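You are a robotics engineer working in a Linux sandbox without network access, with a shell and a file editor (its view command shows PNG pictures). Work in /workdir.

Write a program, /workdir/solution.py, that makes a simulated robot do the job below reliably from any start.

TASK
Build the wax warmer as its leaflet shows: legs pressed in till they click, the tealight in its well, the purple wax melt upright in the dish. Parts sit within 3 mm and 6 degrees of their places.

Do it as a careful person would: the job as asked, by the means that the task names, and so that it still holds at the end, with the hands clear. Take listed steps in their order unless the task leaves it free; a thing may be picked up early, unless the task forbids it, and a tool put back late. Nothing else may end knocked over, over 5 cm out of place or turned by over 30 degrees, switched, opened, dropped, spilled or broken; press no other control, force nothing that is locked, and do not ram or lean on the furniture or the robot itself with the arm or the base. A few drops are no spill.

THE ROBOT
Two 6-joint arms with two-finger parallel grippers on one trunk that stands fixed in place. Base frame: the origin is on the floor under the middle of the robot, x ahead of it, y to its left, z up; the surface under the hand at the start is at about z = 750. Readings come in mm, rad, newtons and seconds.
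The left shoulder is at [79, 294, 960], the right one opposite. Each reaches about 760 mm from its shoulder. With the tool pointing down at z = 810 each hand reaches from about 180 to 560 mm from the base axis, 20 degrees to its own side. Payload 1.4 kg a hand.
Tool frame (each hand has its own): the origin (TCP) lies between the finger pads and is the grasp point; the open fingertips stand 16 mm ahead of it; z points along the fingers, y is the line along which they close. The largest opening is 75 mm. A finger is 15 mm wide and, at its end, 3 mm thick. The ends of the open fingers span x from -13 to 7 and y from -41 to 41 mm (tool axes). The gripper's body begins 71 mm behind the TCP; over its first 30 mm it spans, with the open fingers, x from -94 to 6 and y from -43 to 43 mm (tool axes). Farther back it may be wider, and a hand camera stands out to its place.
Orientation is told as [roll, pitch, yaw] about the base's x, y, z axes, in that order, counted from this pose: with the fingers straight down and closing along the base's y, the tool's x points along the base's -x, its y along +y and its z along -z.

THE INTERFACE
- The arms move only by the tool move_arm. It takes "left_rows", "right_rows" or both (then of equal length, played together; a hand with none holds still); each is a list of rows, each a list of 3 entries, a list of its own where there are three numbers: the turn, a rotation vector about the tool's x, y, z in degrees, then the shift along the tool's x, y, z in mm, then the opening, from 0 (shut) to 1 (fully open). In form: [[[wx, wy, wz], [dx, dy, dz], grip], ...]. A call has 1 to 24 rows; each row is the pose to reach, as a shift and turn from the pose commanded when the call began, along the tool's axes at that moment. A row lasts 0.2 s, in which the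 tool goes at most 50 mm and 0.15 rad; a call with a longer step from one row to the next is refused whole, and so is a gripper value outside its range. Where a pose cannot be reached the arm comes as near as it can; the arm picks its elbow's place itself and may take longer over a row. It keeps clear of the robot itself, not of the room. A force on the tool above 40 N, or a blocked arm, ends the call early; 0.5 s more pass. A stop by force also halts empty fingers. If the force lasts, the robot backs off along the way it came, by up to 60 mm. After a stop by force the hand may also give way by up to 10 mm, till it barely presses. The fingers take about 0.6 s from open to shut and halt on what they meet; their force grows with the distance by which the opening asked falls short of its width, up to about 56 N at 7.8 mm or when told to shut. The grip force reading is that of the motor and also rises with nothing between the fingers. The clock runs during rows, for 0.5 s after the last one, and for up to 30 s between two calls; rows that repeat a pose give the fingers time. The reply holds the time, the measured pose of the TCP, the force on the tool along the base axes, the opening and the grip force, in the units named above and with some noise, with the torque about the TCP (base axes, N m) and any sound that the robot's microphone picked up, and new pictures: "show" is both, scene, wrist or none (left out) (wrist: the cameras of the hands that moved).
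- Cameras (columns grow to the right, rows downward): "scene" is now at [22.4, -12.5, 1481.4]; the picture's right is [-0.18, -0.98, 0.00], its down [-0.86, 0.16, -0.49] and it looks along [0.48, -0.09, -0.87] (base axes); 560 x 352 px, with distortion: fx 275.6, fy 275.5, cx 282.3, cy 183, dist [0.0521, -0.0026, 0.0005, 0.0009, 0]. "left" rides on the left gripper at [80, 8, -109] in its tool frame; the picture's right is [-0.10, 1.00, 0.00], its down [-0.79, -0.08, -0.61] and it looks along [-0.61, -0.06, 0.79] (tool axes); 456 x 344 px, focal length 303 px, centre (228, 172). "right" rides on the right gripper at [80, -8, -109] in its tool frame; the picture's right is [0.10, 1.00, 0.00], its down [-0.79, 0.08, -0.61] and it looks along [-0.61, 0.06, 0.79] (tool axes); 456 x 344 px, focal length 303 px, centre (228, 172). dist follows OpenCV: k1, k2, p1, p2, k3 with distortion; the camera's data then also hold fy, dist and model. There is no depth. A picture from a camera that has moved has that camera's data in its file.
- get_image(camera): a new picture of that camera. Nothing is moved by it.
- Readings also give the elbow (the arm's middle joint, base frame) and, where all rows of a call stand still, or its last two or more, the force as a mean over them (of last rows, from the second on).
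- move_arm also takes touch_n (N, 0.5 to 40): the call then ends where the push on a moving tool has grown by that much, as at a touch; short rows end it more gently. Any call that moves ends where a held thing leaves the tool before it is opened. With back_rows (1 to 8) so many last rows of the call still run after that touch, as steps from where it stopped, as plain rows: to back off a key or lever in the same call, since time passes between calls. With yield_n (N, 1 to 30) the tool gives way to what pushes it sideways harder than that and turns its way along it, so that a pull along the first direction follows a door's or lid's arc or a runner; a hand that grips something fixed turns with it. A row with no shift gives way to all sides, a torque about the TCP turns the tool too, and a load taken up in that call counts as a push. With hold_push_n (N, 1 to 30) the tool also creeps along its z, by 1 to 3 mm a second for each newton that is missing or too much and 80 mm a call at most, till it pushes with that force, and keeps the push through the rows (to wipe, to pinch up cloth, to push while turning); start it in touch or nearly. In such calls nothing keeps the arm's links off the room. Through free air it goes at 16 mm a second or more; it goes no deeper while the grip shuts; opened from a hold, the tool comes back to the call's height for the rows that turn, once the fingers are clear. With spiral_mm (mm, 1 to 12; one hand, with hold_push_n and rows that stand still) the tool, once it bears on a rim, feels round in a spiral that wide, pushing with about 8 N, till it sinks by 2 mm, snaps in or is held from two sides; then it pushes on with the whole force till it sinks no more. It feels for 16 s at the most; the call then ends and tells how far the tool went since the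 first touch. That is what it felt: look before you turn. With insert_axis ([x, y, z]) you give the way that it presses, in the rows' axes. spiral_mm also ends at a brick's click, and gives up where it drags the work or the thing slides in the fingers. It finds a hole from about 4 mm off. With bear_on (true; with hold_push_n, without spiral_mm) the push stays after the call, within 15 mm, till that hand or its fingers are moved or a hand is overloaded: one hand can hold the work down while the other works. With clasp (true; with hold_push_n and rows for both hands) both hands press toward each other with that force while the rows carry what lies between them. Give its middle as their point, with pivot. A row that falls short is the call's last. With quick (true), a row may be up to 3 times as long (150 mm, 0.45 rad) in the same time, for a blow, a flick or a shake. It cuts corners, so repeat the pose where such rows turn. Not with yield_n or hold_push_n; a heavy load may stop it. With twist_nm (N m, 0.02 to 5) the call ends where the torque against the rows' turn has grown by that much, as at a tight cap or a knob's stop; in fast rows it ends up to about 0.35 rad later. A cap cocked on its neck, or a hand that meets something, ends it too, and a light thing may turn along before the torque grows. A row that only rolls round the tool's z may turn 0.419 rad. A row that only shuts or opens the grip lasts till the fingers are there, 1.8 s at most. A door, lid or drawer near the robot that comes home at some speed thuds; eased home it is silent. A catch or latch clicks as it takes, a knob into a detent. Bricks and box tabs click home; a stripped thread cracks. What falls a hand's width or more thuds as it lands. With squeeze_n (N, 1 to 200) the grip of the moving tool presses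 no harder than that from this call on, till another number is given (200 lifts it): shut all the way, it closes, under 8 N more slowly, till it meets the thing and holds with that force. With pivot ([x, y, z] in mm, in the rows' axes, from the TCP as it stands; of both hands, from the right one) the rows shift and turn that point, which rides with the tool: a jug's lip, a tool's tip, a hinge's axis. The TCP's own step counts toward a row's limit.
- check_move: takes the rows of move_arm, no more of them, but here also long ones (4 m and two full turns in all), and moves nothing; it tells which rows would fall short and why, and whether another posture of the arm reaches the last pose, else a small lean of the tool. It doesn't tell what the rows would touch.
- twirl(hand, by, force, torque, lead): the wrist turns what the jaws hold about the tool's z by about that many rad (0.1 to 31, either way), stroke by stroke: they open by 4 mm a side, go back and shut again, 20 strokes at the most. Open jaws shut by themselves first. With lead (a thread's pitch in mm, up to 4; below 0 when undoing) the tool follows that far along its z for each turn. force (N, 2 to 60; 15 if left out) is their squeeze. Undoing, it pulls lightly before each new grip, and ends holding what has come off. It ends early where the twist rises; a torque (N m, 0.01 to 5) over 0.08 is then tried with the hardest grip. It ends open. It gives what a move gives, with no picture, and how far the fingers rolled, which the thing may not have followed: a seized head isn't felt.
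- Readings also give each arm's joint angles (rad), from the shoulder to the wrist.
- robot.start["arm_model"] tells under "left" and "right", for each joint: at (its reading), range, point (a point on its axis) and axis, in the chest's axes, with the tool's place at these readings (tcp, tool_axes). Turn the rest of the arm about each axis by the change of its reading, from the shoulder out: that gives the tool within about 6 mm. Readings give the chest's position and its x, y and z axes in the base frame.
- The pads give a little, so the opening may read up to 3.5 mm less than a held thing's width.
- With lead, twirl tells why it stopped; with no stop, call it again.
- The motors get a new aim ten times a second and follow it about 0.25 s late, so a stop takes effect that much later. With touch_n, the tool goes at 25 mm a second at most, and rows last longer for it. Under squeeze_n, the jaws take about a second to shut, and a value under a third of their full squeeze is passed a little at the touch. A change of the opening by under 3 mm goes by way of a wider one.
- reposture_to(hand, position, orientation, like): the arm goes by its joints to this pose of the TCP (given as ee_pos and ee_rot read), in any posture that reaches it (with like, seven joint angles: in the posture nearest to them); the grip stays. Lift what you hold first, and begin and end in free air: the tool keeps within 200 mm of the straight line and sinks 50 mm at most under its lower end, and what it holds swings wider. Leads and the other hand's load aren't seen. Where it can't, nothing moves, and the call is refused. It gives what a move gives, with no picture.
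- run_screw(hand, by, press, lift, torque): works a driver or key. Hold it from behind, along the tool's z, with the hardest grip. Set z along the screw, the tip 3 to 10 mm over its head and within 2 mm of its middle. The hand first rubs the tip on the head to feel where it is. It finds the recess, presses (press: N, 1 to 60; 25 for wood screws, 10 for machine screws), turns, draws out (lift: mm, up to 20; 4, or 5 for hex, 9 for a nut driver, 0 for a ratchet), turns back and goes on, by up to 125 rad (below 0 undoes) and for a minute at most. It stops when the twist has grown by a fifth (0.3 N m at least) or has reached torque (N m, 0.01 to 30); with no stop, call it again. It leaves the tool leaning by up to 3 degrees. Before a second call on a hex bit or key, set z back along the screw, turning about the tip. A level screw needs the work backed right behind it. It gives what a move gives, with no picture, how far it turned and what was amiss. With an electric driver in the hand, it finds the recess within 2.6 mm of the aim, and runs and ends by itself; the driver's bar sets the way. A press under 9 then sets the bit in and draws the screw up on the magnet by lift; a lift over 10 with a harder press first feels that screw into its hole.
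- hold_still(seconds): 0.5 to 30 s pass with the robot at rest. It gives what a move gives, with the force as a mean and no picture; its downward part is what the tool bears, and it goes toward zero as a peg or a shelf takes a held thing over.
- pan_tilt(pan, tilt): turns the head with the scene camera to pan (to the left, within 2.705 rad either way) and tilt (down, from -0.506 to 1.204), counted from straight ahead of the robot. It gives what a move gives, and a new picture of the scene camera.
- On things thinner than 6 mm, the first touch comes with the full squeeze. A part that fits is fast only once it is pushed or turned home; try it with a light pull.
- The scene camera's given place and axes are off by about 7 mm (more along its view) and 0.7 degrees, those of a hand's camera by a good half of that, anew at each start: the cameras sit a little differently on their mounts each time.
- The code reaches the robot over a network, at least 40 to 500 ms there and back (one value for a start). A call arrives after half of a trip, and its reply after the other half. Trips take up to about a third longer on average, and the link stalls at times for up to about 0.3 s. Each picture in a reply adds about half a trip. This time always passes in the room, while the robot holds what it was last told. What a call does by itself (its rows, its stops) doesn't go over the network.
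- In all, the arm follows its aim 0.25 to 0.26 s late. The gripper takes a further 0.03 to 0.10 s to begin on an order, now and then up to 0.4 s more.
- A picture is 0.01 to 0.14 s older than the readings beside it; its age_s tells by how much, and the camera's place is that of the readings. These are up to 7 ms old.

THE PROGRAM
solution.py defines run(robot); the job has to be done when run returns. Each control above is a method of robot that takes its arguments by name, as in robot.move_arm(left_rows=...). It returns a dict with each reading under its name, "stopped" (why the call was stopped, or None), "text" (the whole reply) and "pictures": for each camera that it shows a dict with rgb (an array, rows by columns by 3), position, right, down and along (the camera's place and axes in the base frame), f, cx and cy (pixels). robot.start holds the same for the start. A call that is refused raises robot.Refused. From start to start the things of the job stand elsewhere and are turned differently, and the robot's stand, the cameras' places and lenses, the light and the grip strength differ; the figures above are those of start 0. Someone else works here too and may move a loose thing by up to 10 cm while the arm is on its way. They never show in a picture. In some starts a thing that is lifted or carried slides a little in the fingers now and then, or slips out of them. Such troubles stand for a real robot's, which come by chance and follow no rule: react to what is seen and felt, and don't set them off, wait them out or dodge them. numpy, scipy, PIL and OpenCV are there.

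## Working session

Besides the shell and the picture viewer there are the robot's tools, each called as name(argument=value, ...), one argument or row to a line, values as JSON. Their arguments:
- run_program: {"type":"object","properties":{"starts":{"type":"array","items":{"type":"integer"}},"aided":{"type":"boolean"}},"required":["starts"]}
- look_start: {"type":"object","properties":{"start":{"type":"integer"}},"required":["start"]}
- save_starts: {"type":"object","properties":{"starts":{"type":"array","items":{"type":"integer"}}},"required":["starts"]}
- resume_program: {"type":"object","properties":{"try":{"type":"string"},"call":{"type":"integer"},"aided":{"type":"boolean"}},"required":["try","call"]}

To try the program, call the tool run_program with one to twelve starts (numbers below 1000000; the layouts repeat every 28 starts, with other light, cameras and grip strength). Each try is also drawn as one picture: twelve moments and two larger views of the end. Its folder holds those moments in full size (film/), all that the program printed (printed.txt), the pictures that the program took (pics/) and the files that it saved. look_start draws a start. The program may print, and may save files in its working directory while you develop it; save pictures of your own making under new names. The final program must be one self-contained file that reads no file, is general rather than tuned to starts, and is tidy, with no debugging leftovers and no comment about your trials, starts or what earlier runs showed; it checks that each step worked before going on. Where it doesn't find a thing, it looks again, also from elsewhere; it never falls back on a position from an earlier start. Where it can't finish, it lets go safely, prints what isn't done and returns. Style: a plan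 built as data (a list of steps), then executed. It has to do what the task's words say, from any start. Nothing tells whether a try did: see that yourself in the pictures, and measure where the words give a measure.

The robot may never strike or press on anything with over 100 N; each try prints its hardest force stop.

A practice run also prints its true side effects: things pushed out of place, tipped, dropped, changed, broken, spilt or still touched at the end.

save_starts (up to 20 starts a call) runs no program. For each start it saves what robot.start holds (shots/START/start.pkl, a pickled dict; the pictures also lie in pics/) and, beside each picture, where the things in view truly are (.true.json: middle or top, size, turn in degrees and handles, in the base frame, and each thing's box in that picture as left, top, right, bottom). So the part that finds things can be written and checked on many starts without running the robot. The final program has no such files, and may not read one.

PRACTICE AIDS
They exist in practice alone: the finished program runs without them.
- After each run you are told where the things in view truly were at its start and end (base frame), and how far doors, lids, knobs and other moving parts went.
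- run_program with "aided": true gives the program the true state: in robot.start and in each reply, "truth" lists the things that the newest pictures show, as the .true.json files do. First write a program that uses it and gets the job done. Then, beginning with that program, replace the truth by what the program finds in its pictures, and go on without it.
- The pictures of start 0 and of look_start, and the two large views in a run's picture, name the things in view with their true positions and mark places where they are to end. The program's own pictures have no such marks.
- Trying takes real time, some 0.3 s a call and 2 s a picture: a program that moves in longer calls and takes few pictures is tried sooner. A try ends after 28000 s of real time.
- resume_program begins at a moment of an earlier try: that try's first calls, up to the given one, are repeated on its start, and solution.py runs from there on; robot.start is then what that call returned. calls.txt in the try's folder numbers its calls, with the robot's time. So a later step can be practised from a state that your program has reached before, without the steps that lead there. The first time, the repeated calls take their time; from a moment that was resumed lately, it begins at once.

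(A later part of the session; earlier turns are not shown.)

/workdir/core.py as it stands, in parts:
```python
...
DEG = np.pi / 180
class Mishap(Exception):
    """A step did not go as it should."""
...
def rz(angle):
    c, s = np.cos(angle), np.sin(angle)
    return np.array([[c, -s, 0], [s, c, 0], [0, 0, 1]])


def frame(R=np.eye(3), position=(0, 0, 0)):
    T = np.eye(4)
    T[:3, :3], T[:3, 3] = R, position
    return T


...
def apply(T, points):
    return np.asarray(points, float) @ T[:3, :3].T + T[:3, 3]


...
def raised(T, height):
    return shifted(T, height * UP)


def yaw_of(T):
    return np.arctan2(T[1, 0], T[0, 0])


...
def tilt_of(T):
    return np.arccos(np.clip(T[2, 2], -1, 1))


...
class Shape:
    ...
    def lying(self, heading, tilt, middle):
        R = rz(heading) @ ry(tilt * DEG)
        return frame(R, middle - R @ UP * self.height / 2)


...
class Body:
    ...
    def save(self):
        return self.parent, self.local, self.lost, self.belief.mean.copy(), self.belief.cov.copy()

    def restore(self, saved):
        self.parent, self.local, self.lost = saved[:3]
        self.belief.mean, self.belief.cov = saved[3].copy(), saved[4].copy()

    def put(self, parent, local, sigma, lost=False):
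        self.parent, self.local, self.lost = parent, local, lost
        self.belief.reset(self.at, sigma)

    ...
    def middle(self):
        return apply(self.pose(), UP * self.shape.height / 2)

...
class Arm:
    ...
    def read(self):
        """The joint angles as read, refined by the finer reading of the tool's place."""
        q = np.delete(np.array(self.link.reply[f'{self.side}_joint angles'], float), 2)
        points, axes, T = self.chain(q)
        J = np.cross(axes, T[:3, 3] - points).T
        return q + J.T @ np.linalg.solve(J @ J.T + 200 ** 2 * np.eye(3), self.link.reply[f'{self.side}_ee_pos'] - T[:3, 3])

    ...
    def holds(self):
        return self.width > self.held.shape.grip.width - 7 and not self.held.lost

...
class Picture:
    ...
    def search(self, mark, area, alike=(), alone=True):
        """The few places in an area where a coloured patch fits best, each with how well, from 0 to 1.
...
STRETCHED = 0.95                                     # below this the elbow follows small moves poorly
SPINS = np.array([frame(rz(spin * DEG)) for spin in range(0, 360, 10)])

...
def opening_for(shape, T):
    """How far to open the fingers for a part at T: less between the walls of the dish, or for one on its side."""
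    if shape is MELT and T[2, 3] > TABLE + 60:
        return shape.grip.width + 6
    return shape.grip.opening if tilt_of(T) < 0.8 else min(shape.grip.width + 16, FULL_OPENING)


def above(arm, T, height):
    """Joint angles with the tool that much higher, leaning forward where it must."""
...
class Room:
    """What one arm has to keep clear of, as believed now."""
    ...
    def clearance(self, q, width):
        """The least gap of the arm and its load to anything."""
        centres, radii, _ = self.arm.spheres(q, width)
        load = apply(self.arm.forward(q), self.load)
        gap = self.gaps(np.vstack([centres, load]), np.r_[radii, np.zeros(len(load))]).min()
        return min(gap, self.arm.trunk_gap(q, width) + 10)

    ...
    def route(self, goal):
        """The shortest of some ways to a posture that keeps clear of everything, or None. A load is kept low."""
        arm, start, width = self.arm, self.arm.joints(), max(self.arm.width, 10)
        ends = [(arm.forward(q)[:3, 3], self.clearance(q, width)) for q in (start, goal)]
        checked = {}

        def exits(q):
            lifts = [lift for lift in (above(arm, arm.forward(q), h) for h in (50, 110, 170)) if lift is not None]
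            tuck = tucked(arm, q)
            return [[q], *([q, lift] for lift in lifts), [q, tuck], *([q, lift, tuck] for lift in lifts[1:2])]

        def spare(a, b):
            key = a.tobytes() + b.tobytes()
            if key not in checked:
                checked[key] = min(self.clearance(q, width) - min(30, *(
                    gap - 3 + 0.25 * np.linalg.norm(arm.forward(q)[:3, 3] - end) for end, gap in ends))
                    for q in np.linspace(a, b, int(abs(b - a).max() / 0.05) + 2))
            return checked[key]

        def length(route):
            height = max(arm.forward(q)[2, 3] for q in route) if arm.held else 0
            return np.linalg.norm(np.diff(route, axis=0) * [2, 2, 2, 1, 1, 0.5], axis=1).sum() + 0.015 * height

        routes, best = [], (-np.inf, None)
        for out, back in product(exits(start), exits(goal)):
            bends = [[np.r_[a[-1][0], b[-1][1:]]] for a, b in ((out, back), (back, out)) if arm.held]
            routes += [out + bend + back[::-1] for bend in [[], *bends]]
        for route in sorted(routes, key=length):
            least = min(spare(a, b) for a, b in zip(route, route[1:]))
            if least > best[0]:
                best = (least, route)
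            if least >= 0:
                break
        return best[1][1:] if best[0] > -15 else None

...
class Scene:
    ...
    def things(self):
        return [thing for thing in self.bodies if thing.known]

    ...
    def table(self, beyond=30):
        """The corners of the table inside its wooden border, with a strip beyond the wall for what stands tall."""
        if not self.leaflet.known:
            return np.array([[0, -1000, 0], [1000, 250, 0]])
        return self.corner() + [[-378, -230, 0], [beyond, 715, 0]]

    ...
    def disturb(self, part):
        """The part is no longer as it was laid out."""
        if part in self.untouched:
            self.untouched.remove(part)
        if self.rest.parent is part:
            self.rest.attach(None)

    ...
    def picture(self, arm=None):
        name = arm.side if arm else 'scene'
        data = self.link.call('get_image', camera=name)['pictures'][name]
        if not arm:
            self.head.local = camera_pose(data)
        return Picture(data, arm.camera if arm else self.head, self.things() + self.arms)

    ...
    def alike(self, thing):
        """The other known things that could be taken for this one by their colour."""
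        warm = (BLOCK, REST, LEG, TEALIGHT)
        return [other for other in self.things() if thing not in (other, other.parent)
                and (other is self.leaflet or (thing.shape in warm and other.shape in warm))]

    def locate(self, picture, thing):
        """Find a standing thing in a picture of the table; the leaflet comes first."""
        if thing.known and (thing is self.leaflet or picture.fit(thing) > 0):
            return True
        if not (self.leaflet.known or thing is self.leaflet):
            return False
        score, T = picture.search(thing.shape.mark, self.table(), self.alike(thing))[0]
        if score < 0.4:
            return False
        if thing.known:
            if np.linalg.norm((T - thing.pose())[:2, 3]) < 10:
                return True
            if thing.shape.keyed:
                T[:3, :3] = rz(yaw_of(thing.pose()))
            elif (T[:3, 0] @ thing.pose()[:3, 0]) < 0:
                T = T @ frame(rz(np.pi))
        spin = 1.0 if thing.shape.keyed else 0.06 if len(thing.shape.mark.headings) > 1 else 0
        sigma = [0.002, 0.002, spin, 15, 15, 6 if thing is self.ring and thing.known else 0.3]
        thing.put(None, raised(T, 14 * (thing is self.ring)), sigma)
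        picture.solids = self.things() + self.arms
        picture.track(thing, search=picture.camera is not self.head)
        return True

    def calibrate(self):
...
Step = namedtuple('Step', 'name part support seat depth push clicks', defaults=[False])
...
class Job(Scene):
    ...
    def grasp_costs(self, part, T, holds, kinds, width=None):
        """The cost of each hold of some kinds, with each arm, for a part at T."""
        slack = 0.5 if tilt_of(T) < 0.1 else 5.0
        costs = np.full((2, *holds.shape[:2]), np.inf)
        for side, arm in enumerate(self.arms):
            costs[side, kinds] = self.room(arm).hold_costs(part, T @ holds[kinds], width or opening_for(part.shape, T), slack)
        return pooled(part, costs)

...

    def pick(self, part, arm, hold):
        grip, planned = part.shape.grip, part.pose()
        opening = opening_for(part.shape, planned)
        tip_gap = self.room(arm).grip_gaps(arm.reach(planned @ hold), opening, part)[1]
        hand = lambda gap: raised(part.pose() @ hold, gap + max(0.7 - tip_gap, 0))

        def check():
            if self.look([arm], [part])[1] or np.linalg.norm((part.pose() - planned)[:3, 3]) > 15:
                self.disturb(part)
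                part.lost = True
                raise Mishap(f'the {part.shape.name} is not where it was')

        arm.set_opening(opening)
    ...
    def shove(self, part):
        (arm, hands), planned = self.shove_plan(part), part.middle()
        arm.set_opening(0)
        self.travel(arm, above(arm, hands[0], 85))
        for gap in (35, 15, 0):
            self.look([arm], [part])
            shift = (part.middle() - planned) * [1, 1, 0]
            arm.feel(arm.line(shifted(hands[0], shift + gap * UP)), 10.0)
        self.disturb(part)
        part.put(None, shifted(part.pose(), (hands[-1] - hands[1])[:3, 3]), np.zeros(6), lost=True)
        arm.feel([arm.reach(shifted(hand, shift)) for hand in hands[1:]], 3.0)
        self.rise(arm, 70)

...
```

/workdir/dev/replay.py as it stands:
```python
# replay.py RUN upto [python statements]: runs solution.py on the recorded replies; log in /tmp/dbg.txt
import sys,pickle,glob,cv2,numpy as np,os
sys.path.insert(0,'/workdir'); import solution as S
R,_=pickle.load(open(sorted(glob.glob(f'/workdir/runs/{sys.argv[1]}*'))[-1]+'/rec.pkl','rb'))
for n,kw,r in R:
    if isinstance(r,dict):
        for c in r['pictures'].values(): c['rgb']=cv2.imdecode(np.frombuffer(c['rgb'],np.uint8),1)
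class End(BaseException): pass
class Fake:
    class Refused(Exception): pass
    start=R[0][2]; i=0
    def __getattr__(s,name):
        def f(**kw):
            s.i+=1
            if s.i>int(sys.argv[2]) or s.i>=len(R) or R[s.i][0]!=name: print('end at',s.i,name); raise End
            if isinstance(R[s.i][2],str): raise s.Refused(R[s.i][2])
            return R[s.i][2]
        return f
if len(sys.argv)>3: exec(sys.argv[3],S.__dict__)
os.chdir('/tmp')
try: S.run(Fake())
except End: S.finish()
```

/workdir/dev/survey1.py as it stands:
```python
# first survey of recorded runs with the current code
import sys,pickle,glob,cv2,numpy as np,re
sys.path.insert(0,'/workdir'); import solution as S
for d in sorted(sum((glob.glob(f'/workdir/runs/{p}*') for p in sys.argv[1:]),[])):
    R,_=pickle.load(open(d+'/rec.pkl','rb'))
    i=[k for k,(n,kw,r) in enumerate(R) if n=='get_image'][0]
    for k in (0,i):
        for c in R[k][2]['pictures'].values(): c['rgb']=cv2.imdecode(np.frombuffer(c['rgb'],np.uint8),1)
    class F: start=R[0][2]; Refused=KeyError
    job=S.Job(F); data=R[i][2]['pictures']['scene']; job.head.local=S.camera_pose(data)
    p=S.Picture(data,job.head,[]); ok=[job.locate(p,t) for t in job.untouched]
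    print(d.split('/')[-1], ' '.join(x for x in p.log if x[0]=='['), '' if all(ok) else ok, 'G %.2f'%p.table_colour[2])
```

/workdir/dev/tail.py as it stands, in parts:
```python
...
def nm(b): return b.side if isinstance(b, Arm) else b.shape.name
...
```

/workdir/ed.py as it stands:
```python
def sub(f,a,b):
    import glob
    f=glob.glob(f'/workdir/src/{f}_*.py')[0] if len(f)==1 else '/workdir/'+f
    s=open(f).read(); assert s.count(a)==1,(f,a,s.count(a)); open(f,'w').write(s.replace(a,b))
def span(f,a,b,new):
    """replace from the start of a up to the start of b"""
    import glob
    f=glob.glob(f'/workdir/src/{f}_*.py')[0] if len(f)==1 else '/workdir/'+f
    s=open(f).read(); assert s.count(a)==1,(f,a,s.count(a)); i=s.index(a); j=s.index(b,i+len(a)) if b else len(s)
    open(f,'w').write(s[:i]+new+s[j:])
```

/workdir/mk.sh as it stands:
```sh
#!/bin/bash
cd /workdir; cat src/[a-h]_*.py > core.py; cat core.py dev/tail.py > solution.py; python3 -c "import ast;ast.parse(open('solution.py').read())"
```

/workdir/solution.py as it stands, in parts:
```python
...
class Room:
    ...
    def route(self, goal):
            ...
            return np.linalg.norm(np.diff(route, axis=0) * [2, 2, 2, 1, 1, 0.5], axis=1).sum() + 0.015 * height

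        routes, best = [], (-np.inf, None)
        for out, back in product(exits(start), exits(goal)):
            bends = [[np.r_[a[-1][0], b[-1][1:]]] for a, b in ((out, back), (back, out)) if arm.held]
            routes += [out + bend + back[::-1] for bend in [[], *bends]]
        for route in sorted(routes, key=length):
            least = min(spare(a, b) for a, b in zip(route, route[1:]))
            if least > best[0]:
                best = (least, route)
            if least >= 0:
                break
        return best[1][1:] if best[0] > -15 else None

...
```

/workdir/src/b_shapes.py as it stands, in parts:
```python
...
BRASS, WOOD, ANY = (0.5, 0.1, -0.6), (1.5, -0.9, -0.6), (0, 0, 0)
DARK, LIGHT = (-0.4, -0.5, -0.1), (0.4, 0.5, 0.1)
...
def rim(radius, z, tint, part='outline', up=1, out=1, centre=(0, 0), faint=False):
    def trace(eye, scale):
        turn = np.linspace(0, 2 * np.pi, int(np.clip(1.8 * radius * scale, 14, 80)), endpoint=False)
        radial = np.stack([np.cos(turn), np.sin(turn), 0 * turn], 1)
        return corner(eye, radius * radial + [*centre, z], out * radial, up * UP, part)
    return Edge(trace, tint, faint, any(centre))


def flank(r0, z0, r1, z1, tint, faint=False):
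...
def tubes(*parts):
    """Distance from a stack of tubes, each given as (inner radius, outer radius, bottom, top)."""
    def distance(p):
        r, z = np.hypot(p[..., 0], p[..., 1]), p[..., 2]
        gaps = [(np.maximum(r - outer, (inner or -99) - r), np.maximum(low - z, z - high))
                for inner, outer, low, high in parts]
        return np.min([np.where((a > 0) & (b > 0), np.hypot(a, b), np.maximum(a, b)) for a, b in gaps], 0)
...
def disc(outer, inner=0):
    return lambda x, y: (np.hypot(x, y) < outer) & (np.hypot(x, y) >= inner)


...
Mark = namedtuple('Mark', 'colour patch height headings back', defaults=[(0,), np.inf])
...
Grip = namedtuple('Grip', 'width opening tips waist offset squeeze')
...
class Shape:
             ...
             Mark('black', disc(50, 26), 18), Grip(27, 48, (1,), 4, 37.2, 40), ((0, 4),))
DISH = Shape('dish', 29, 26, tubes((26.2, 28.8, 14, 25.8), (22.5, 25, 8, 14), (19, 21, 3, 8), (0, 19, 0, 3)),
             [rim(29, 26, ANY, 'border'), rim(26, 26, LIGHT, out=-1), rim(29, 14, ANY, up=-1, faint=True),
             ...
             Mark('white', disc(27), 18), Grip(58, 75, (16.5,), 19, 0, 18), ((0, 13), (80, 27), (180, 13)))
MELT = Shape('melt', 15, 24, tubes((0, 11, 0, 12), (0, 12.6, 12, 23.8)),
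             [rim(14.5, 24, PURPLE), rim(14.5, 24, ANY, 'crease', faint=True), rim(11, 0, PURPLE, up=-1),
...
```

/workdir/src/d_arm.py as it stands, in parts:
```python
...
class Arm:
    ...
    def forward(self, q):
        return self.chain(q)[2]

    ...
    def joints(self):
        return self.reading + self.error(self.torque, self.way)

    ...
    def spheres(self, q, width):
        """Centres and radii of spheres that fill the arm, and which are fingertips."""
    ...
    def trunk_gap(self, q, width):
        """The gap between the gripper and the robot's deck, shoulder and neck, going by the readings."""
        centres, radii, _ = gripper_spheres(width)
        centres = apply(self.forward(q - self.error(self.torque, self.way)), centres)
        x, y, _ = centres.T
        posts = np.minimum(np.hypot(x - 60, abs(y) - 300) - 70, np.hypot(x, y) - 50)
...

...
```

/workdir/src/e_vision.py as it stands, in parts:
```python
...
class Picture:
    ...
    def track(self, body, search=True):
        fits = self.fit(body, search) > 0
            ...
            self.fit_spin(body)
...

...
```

View /workdir/v/a.png

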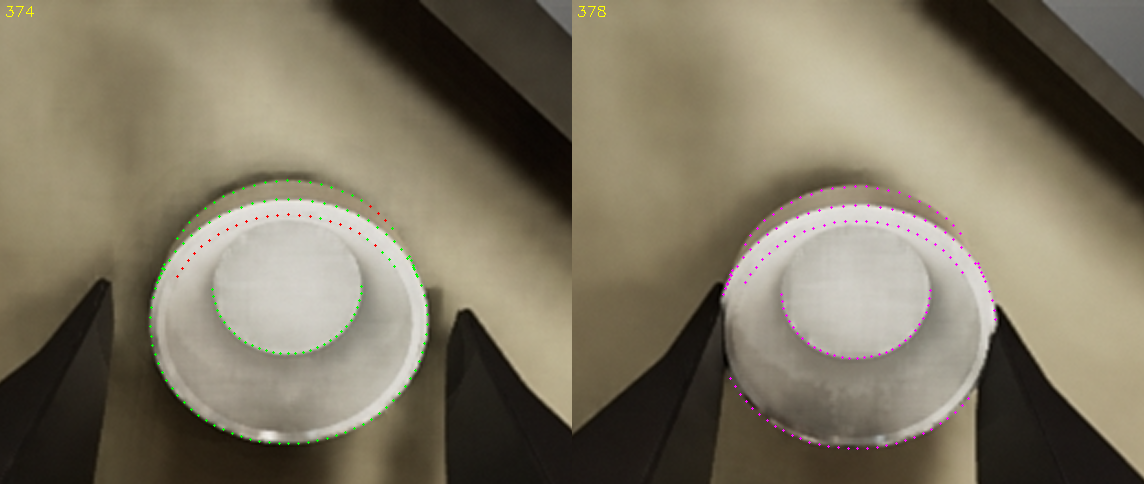

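```bash
cd /workdir && python3 - <<'E'
from ed import *
span('b', "DISH = Shape(", "MELT = Shape(", '''DISH_EDGES = [rim(29, 26, ANY, 'border'), rim(29, 14, ANY, up=-1, faint=True), rim(17.8, 3.4, ANY, faint=True),
              flank(29, 14, 29, 26, ANY, True)]
DISH = Shape('dish', 29, 26, tubes((26.2, 28.8, 14, 25.8), (22.5, 25, 8, 14), (19, 21, 3, 8), (0, 19, 0, 3)),
             DISH_EDGES + [rim(26, 26, LIGHT, out=-1, faint=True)],
             Mark('white', disc(27), 18), Grip(58, 75, (16.5,), 19, 0, 18), ((0, 13), (80, 27), (180, 13)),
             DISH_EDGES + [rim(26, 26, LIGHT, out=-1)])
''')
sub('g', """        thing.put(None, raised(T, 14 * (thing is self.ring)), sigma)
        picture.solids = self.things() + self.arms
        picture.track(thing, search=picture.camera is not self.head)
        return True
""", """        before = thing.save()
        thing.put(None, raised(T, 14 * (thing is self.ring)), sigma)
        picture.solids = self.things() + self.arms
        if picture.track(thing, search=picture.camera is not self.head) or score > 0.7:
            return True
        thing.restore(before)
        picture.solids = self.things() + self.arms
        return False
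""")
sub('h', """            shift = (part.middle() - planned) * [1, 1, 0]
""", """            shift = (part.middle() - planned) * [1, 1, 0]
            if np.linalg.norm(shift) > 15:
                raise self.astray(part)
""")
sub('h', """                self.disturb(part)
                part.lost = True
                raise Mishap(f'the {part.shape.name} is not where it was')
""", """                raise self.astray(part)
""")
sub('h', """    def pick(self, part, arm, hold):""", """    def astray(self, part):
        self.disturb(part)
        part.lost = True
        return Mishap(f'the {part.shape.name} is not where it was')

    def pick(self, part, arm, hold):""")
E
./mk.sh; sed -i "s/' '.join(x for x in p.log if x\[0\]=='\[')/' '.join(x for x in p.log if '!' in x)/" dev/survey1.py; python3 dev/survey1.py 02 03 04 2>&1 | cut -c1-150 | awk 'NF>3' | head -60; ls -d runs/0[234]* | wc -l
```

```text
Traceback (most recent call last):
  File "/workdir/dev/survey1.py", line 5, in <module>
FileNotFoundError: [Errno 2] No such file or directory: '/workdir/runs/023_start6/rec.pkl'
71
```

```bash
cd /workdir && sed -i "s#glob.glob(f'/workdir/runs/{p}\*')#[g[:-8] for g in glob.glob(f'/workdir/runs/{p}*/rec.pkl')]#" dev/survey1.py && sed -i "s/    i=\[k for k,(n,kw,r) in enumerate(R) if n=='get_image'\]\[0\]/    i=[k for k,(n,kw,r) in enumerate(R) if n=='get_image' and kw['camera']=='scene'][0]/" dev/survey1.py && python3 dev/survey1.py 01 02 03 04 2>&1 | cut -c1-150 > /tmp/s.txt; wc -l /tmp/s.txt; awk 'NF>3' /tmp/s.txt
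```

```text
5 /tmp/s.txt
Traceback (most recent call last):
  File "/workdir/dev/survey1.py", line 5, in <module>
ValueError: too many values to unpack (expected 2)
```

```bash
cd /workdir && sed -i "s/    R,_=pickle.load(open(d+'\/rec.pkl','rb'))/    R=pickle.load(open(d+'\/rec.pkl','rb')); R=R[0] if len(R)==2 else R/" dev/survey1.py && python3 dev/survey1.py 02 03 04 2>&1 | cut -c1-150 > /tmp/s.txt; wc -l /tmp/s.txt; awk 'NF>3' /tmp/s.txt
```

```text
67 /tmp/s.txt
027_start9 dish!(25 44 d0.0)  G 5.07
034_start29  [True, True, True, True, True, False, True] G 5.12
040_start96  [False, False, False, False, False, False, False] G 5.56
041_start96  [False, False, False, False, False, False, False] G 5.56
```

```bash
cd /workdir && cat dev/heights.py; python3 dev/heights.py 041; grep -c "INJECT = \[\]" runs/034_start29/solution.py; grep "^RESUME" runs/034_start29/solution.py
```

```text
import sys,glob,re
for d in sorted(glob.glob(f'/workdir/runs/{sys.argv[1]}*')):
    out=[];cur=None
    for l in open(d+'/dbg.txt'):
        m=re.match(r'GRASP (?:held )?(.*?)(?: (left|right) pitch|\s\[)',l)
        if m:
            name=m.group(1); side=(m.group(2) or ('left' if cur and cur[1]=='l' else 'right'))[0]; cur=[name.split()[0],side,0,False,0]; out.append(cur)
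        if l.startswith('place') and cur: cur[3]=True
        if l.startswith(('release','MISHAP')) and cur: cur[3]=False
        m=re.match(r'\s+#(\d+) ([lr]) n(\d+) p \[\s*(\S+)\s+(\S+)\s+([\d.]+)\s*\]',l)
        if m and cur and cur[3] and m.group(2)==cur[1]: cur[2]=max(cur[2],float(m.group(6))); cur[4]+=int(m.group(3))
    print(d.split('/')[-1],' '.join(f'{c[0][:4]}:{c[2]:.0f}/{c[4]}' for c in out if c[2]))
041_start115 teal:836/47 firs:873/50 seco:874/94 thir:882/95 ring:916/106 dish:922/64 melt:940/73
041_start118 teal:805/5 teal:1050/66 teal:910/58 firs:877/71 seco:902/122 thir:869/66 ring:916/85 dish:816/5 dish:1078/70 melt:938/63
041_start129 teal:921/36 firs:862/68 seco:870/172 thir:890/62 ring:912/113 dish:918/89 melt:1032/232
041_start96 teal:831/52 firs:863/41 seco:881/66 thir:912/93 ring:919/28 ring:904/59 dish:914/41 melt:935/135
1
RESUME = (1, 'leg', (470, 30, 880, 487, 112))
```

```bash
cd /workdir && cat > /tmp/hook.txt <<'E'
_route=Room.route
def _r(self,goal):
    r=_route(self,goal); arm=self.arm
    if arm.held and r and max(arm.forward(q)[2,3] for q in r)>980:
        s=arm.joints(); w=max(arm.width,10)
        print('HIGH',nm(arm.held),arm.side,arm.forward(s)[:3,3],'->',arm.forward(goal)[:3,3],np.round(s*10),np.round(goal*10),[arm.forward(q)[:3,3] for q in r])
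        for lift in (0,50,110):
          a=above(arm,arm.forward(s),lift); b=above(arm,arm.forward(goal),lift)
          if a is None or b is None: print('no lift',lift); continue
          out=[]
          for q in np.linspace(a,b,9):
            c,ra,_=arm.spheres(q,w); load=apply(arm.forward(q),self.load); C=np.vstack([c,load]); ra=np.r_[ra,np.zeros(len(load))]
            g={nm(t):(t.shape.distance(apply(T,C))-ra).min() for t,T in self.things}; g['table']=(C[:,2]-750-ra).min(); g['trunk']=arm.trunk_gap(q,w)+10; g['all']=self.clearance(q,w)+0.01
            k=min(g,key=g.get); out.append(f'{k[:5]}{g[k]:.0f}')
          print('  lift',lift,out)
    return r
Room.route=_r
E
python3 dev/replay.py 041_start118 400 "$(cat /tmp/hook.txt)"; python3 dev/replay.py 041_start129 488 "$(cat /tmp/hook.txt)"
```

```text
the right arm was stopped in row 5 (right hand): the held thing left the tool; the commanded pose is now the measured one; trying again
HIGH tealight right [ 217.3 -306.4  809.9] -> [431.1 -22.3 837.1] [ 2.  1. 25.  7. 17. -5.] [  8.   7.  15.   9.  17. -19.] [array([ 243.1, -114.3, 1057.1]), array([431.1, -22.3, 947.1]), array([431.1, -22.3, 837.1])]
  lift 0 ['table35', 'leafl17', 'leafl-2', 'leafl-17', 'leafl-28', 'leafl-53', 'leafl-36', 'leafl-14', 'all23']
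  lift 50 ['trunk43', 'leafl36', 'leafl18', 'leafl3', 'leafl-8', 'leafl-33', 'leafl-36', 'leafl-1', 'all23']
  lift 110 ['trunk45', 'leafl57', 'leafl42', 'leafl37', 'leafl14', 'leafl-11', 'leafl-26', 'leafl7', 'all23']
the left arm was out of reach; trying again
HIGH dish right [ 221.9 -171.4  816.8] -> [431.9 -21.2 919.3] [ 6.  2. 23.  7. 16.  1.] [  8.   7.  11.  13.  17. -17.] [array([ 269.5, -144.8, 1057.1]), array([ 431.9,  -21.2, 1089.3]), array([431.9, -21.2, 919.3])]
  lift 0 ['table33', 'leafl34', 'leafl20', 'leafl4', 'leafl-6', 'leafl-9', 'leafl-27', 'leafl-0', 'all21']
  lift 50 ['trunk42', 'leafl53', 'leafl40', 'leafl24', 'leafl9', 'leafl-4', 'leafl7', 'leafl30', 'all28']
  lift 110 ['trunk60', 'leafl76', 'leafl64', 'leafl50', 'leafl30', 'leafl9', 'leafl9', 'leafl29', 'leafl39']
end at 382 hold_still
HIGH tealight right [ 281.1 -206.9  808.3] -> [500.5 -86.4 834.7] [ 3. -0. 26.  2. 13. -7.] [ 5.  7. 15.  5. 16.  1.] [array([ 281.1, -206.9,  918.3]), array([ 500.5,  -86.4, 1004.7]), array([500.5, -86.4, 834.7])]
  lift 0 ['dish27', 'dish29', 'dish43', 'leafl36', 'leafl13', 'leafl2', 'leafl4', 'leafl8', 'leafl28']
  lift 50 ['trunk64', 'dish75', 'leafl80', 'leafl57', 'leafl34', 'leafl13', 'leafl10', 'leafl14', 'leafl28']
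  lift 110 ['trunk80', 'trunk99', 'leafl103', 'leafl80', 'leafl57', 'leafl34', 'leafl23', 'leafl23', 'leafl30']
the right arm was stopped in row 7 (right hand): the held thing left the tool; the commanded pose is now the measured one; trying again
end at 366 move_arm
```

```bash
cd /workdir && python3 - <<'E'
from ed import *
sub('f', """            bends = [[np.r_[a[-1][0], b[-1][1:]]] for a, b in ((out, back), (back, out)) if arm.held]
""", """            bends = [[out[-1] + (back[-1] - out[-1]) * np.r_[swing, [1 - swing] * 5]] for swing in SWINGS if arm.held]
""")
sub('f', "SPINS = np.array(", "SWINGS = (0, 0.3, 0.7, 0.85, 1)                      # share of the shoulder's swing that a bent way does first\nSPINS = np.array(")
E
./mk.sh; python3 dev/replay.py 041_start118 400 "$(cat /tmp/hook.txt)" | grep -v "  lift"; python3 dev/replay.py 041_start129 488 "$(cat /tmp/hook.txt)"| grep -v "  lift"
```

```text
the right arm was stopped in row 5 (right hand): the held thing left the tool; the commanded pose is now the measured one; trying again
HIGH tealight right [ 217.3 -306.4  809.9] -> [431.1 -22.3 837.1] [ 2.  1. 25.  7. 17. -5.] [  8.   7.  15.   9.  17. -19.] [array([ 243.1, -114.3, 1057.1]), array([431.1, -22.3, 947.1]), array([431.1, -22.3, 837.1])]
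the left arm was out of reach; trying again
HIGH dish right [ 221.9 -171.4  816.8] -> [431.9 -21.2 919.3] [ 6.  2. 23.  7. 16.  1.] [  8.   7.  11.  13.  17. -17.] [array([ 269.5, -144.8, 1057.1]), array([ 431.9,  -21.2, 1089.3]), array([431.9, -21.2, 919.3])]
end at 382 hold_still
HIGH tealight right [ 281.1 -206.9  808.3] -> [500.5 -86.4 834.7] [ 3. -0. 26.  2. 13. -7.] [ 5.  7. 15.  5. 16.  1.] [array([ 281.1, -206.9,  858.3]), array([ 358.8, -155.2,  918.4]), array([ 500.5,  -86.4, 1004.7]), array([500.5, -86.4, 834.7])]
the right arm was stopped in row 7 (right hand): the held thing left the tool; the commanded pose is now the measured one; trying again
end at 366 move_arm
```

```bash
cd /workdir && sed 's/            if least > best\[0\]:/            if arm.held and __import__("os").environ.get("RT"): LOG.append((round(least), round(max(arm.forward(q)[2,3] for q in route)), round(length(route),1)))\n&/' solution.py > /tmp/s2.py && cp solution.py /tmp/s1.py && cp /tmp/s2.py solution.py && cat > /tmp/hook2.txt <<'E'
LOG=[]
_route=Room.route
def _r(self,goal):
    LOG.clear(); r=_route(self,goal); arm=self.arm
    if arm.held and r and max(arm.forward(q)[2,3] for q in r)>960:
        best=-999; out=[]
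        for l in LOG:
            if l[0]>best: best=l[0]; out.append(l)
        print('HIGH',nm(arm.held),len(LOG),out)
    return r
Room.route=_r
E
RT=1 python3 dev/replay.py 041_start118 400 "$(cat /tmp/hook2.txt)" ; RT=1 python3 dev/replay.py 041_start129 488 "$(cat /tmp/hook2.txt)"; cp /tmp/s1.py solution.py
```

```text
the right arm was stopped in row 5 (right hand): the held thing left the tool; the commanded pose is now the measured one; trying again
HIGH tealight 216 [(-86, 837, np.float64(15.3)), (-79, 837, np.float64(15.5)), (-76, 837, np.float64(16.3)), (-71, 865, np.float64(16.3)), (-69, 887, np.float64(16.7)), (-65, 887, np.float64(17.0)), (-59, 887, np.float64(17.1)), (-58, 887, np.float64(17.9)), (-45, 925, np.float64(18.0)), (-41, 924, np.float64(18.3)), (-35, 947, np.float64(19.0)), (-31, 947, np.float64(19.0)), (-27, 947, np.float64(19.3)), (-23, 947, np.float64(19.5)), (-19, 947, np.float64(19.8)), (-14, 980, np.float64(20.5)), (-10, 1057, np.float64(20.9))]
the left arm was out of reach; trying again
HIGH dish 216 [(-58, 919, np.float64(16.7)), (-56, 919, np.float64(16.7)), (-55, 919, np.float64(16.9)), (-42, 919, np.float64(16.9)), (-40, 919, np.float64(17.0)), (-34, 927, np.float64(17.3)), (-24, 933, np.float64(17.4)), (-22, 969, np.float64(18.0)), (-20, 969, np.float64(18.3)), (-18, 969, np.float64(18.5)), (-16, 987, np.float64(18.9)), (-13, 1029, np.float64(19.3)), (-11, 1029, np.float64(19.5)), (-10, 1029, np.float64(19.7)), (-5, 1057, np.float64(20.0)), (-4, 1057, np.float64(20.3)), (-2, 1089, np.float64(20.8))]
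end at 382 hold_still
HIGH tealight 216 [(-30, 835, np.float64(15.3)), (-24, 835, np.float64(15.3)), (-21, 835, np.float64(15.4)), (-18, 867, np.float64(16.3)), (-17, 858, np.float64(16.4)), (-15, 885, np.float64(16.9)), (-13, 885, np.float64(17.0)), (-11, 885, np.float64(17.2)), (-9, 918, np.float64(18.0)), (-8, 945, np.float64(18.6)), (-6, 945, np.float64(18.6)), (-5, 945, np.float64(18.9)), (-2, 987, np.float64(19.7)), (-1, 978, np.float64(19.8)), (0, 1005, np.float64(20.8))]
the right arm was stopped in row 7 (right hand): the held thing left the tool; the commanded pose is now the measured one; trying again
end at 366 move_arm
```

```bash
cd /workdir && python3 - <<'E'
from ed import *
sub('f', "        checked = {}\n", "        margin, checked = 20 if arm.held else 30, {}\n")
sub('f', """min(30, *(
                    gap - 3 + 0.25 * np.linalg.norm(arm.forward(q)[:3, 3] - end) for end, gap in ends))""", """min(margin, *(
                    gap - 3 + margin * np.linalg.norm(arm.forward(q)[:3, 3] - end) / 120 for end, gap in ends))""")
E
./mk.sh; cat > /tmp/hook3.txt <<'E'
_route=Room.route
def _r(self,goal):
    global SWINGS
    arm=self.arm
    if arm.held:
        out=[]
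        for SWINGS in ((0,1),(0,0.75,1),(0,0.3,0.7,0.85,1)):
            r=_route(self,goal); out.append(r and round(max(arm.forward(q)[2,3] for q in r)-max(arm.forward(q)[2,3] for q in (goal,arm.joints()))))
        if any(out): print(nm(arm.held),out,end='; ')
    return _route(self,goal)
Room.route=_r
E
for s in 118 129 115 96; do python3 dev/replay.py 041_start$s 700 "$(cat /tmp/hook3.txt)" | cut -c1-200; done
```

```text
the right arm was stopped in row 5 (right hand): the held thing left the tool; the commanded pose is now the measured one; trying again
tealight [220, 220, 220]; the left arm was out of reach; trying again
tealight [-21, -21, -21]; dish [110, 110, 110]; end at 382 hold_still
tealight [84, 84, 84]; the right arm was stopped in row 7 (right hand): the held thing left the tool; the commanded pose is now the measured one; trying again
leg [30, 30, 30]; end at 366 move_arm
end at 62 hold_still
```

```bash
cd /workdir && python3 - <<'E'
from ed import *
sub('f', """            bends = [[out[-1] + (back[-1] - out[-1]) * np.r_[swing, [1 - swing] * 5]] for swing in SWINGS if arm.held]
""", """            bends = [[np.r_[a[-1][0], b[-1][1:]]] for a, b in ((out, back), (back, out)) if arm.held]
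""")
sub('f', "SWINGS = (0, 0.3, 0.7, 0.85, 1)                      # share of the shoulder's swing that a bent way does first\n", "")
E
./mk.sh; awk 'length>120{print FILENAME":"FNR": "$0}' src/*.py; python3 -m pyflakes core.py 2>&1 | head
```

```text
src/b_shapes.py:99: # A thing seen from above: its colour (None: any but the table's), the patch that has it, the patch's height, the headings to try,
src/b_shapes.py:147:             Mark('wood', strip(-42, 42, 5), 6, np.arange(-90, 90, 6) * DEG), Grip(12, 40, (44, 60), 52, 0, 200), ((90, 5.7),))
src/d_arm.py:99:         return q + J.T @ np.linalg.solve(J @ J.T + 200 ** 2 * np.eye(3), self.link.reply[f'{self.side}_ee_pos'] - T[:3, 3])
src/d_arm.py:145:         links = np.vstack([np.linspace(shoulder, elbow, 4), np.linspace(crook, bend, 7), (bend + wrist) / 2, wrist, motor])
src/d_arm.py:173:         """Play joint commands. The arm may stall within `leeway` of their end; if it leans on something, it goes back."""
src/g_scene.py:200:         """Search for a part, in its homes (support, pose), where it was left and wherever it shows, and see how it lies."""
src/g_scene.py:221:         places = [T for score, T in picture.search(mark, self.table(120), self.alike(part), alone=False) if score > 0.25]
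src/h_job.py:84:         merits = np.minimum(free, 110) - 0.1 * np.linalg.norm(grid - part.middle(), axis=1) - 0.15 * abs(grid[:, 0] - 380)
src/h_job.py:92:             yield [Step(f'{shape.name} put down', part, None, shape.lying(heading, tilt + lean, [*spot[:2], middle]), 4, 0)
src/h_job.py:100:             costs[side, kinds] = self.room(arm).hold_costs(part, T @ holds[kinds], width or opening_for(part.shape, T), slack)
src/h_job.py:299:         landmarks = [self.block] if step.support is self.block else [self.base] + [self.ring] * (self.ring in self.mounted)
src/h_job.py:414:         step.part.put(step.support, frame(rz(yaw_of(T)), (*T[:2, 3], step.seat[2, 3])), [0.003, 0.003, 0.01, 0.5, 0.5, 0.3])
python3.13: No module named pyflakes
```

```bash
cd /workdir && python3 - <<'E'
from ed import *
sub('b', """# A thing seen from above: its colour (None: any but the table's), the patch that has it, the patch's height, the headings to try,
# and how far back the table shows round it.""", """# A thing seen from above: its colour (None: any but the table's), the patch that has it, the patch's height,
# the headings to try, and how far back the table shows round it.""")
sub('b', "np.arange(-90, 90, 6) * DEG), Grip(12, 40,", "np.arange(-90, 90, 6) * DEG),\n            Grip(12, 40,")
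sub('d', """        return q + J.T @ np.linalg.solve(J @ J.T + 200 ** 2 * np.eye(3), self.link.reply[f'{self.side}_ee_pos'] - T[:3, 3])
""", """        miss = self.link.reply[f'{self.side}_ee_pos'] - T[:3, 3]
        return q + J.T @ np.linalg.solve(J @ J.T + 200 ** 2 * np.eye(3), miss)
""")
sub('d', "np.linspace(crook, bend, 7), (bend + wrist) / 2, wrist, motor])", "np.linspace(crook, bend, 7),\n                           (bend + wrist) / 2, wrist, motor])")
sub('d', '"""Play joint commands. The arm may stall within `leeway` of their end; if it leans on something, it goes back."""', '"""Play joint commands. The arm may stall within `leeway` of their end; it goes back from what it touches."""')
sub('g', '"""Search for a part, in its homes (support, pose), where it was left and wherever it shows, and see how it lies."""', '"""Search for a part in its homes (support, pose), where it was left and where it shows; see how it lies."""')
sub('g', """        places = [T for score, T in picture.search(mark, self.table(120), self.alike(part), alone=False) if score > 0.25]
        places += [T for score, T in picture.search(mark._replace(colour=None), self.table(-25), things) if score > 0.3]
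""", """        coloured = picture.search(mark, self.table(120), self.alike(part), alone=False)
        unknown = picture.search(mark._replace(colour=None), self.table(-25), things)
        places = [T for score, T in coloured if score > 0.25] + [T for score, T in unknown if score > 0.3]
""")
sub('h', """        merits = np.minimum(free, 110) - 0.1 * np.linalg.norm(grid - part.middle(), axis=1) - 0.15 * abs(grid[:, 0] - 380)
        for i in np.argsort(-merits):
""", """        awkward = 0.1 * np.linalg.norm(grid - part.middle(), axis=1) + 0.15 * abs(grid[:, 0] - 380)
        for i in np.argsort(awkward - np.minimum(free, 110)):
""")
sub('h', """            yield [Step(f'{shape.name} put down', part, None, shape.lying(heading, tilt + lean, [*spot[:2], middle]), 4, 0)
                   for spot, heading in product(spots, headings)]
""", """            poses = [shape.lying(heading, tilt + lean, [*spot[:2], middle]) for spot in spots for heading in headings]
            yield [Step(f'{shape.name} put down', part, None, T, 4, 0) for T in poses]
""")
sub('h', """        slack = 0.5 if tilt_of(T) < 0.1 else 5.0
""", """        width, slack = width or opening_for(part.shape, T), 0.5 if tilt_of(T) < 0.1 else 5.0
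""")
sub('h', "T @ holds[kinds], width or opening_for(part.shape, T), slack)", "T @ holds[kinds], width, slack)")
sub('h', """        landmarks = [self.block] if step.support is self.block else [self.base] + [self.ring] * (self.ring in self.mounted)
""", """        warmer = [self.base, self.ring] if self.ring in self.mounted else [self.base]
        landmarks = [self.block] if step.support is self.block else warmer
""")
sub('h', """        step.part.put(step.support, frame(rz(yaw_of(T)), (*T[:2, 3], step.seat[2, 3])), [0.003, 0.003, 0.01, 0.5, 0.5, 0.3])
""", """        flat = frame(rz(yaw_of(T)), (*T[:2, 3], step.seat[2, 3]))
        step.part.put(step.support, flat, [0.003, 0.003, 0.01, 0.5, 0.5, 0.3])
""")
E
./mk.sh; awk 'length>120{print FILENAME":"FNR": "$0}' src/*.py; python3 - <<'E'
import ast,re,collections
src=open('/workdir/core.py').read(); t=ast.parse(src)
names=[n.name for n in ast.walk(t) if isinstance(n,(ast.FunctionDef,ast.ClassDef))]
names+=[x.id for n in t.body if isinstance(n,ast.Assign) for tg in n.targets for x in ast.walk(tg) if isinstance(x,ast.Name)]
names+=[a.asname or a.name for n in t.body if isinstance(n,(ast.Import,ast.ImportFrom)) for a in n.names]
attrs={n.attr for n in ast.walk(t) if isinstance(n,ast.Attribute) and isinstance(n.ctx,ast.Store)}
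print([n for n in set(names)|attrs if len(re.findall(r'\b'+n+r'\b',src))<2])
for f in ast.walk(t):
    if isinstance(f,ast.FunctionDef):
        st={n.id for n in ast.walk(f) if isinstance(n,ast.Name) and isinstance(n.ctx,ast.Store)}|{a.arg for a in f.args.args}
        ld={n.id for n in ast.walk(f) if isinstance(n,ast.Name) and isinstance(n.ctx,ast.Load)}
        u=st-ld-{'_','self'}
        if u: print(f.name,u)
E
```

```text
['run']
edges {'eye'}
```

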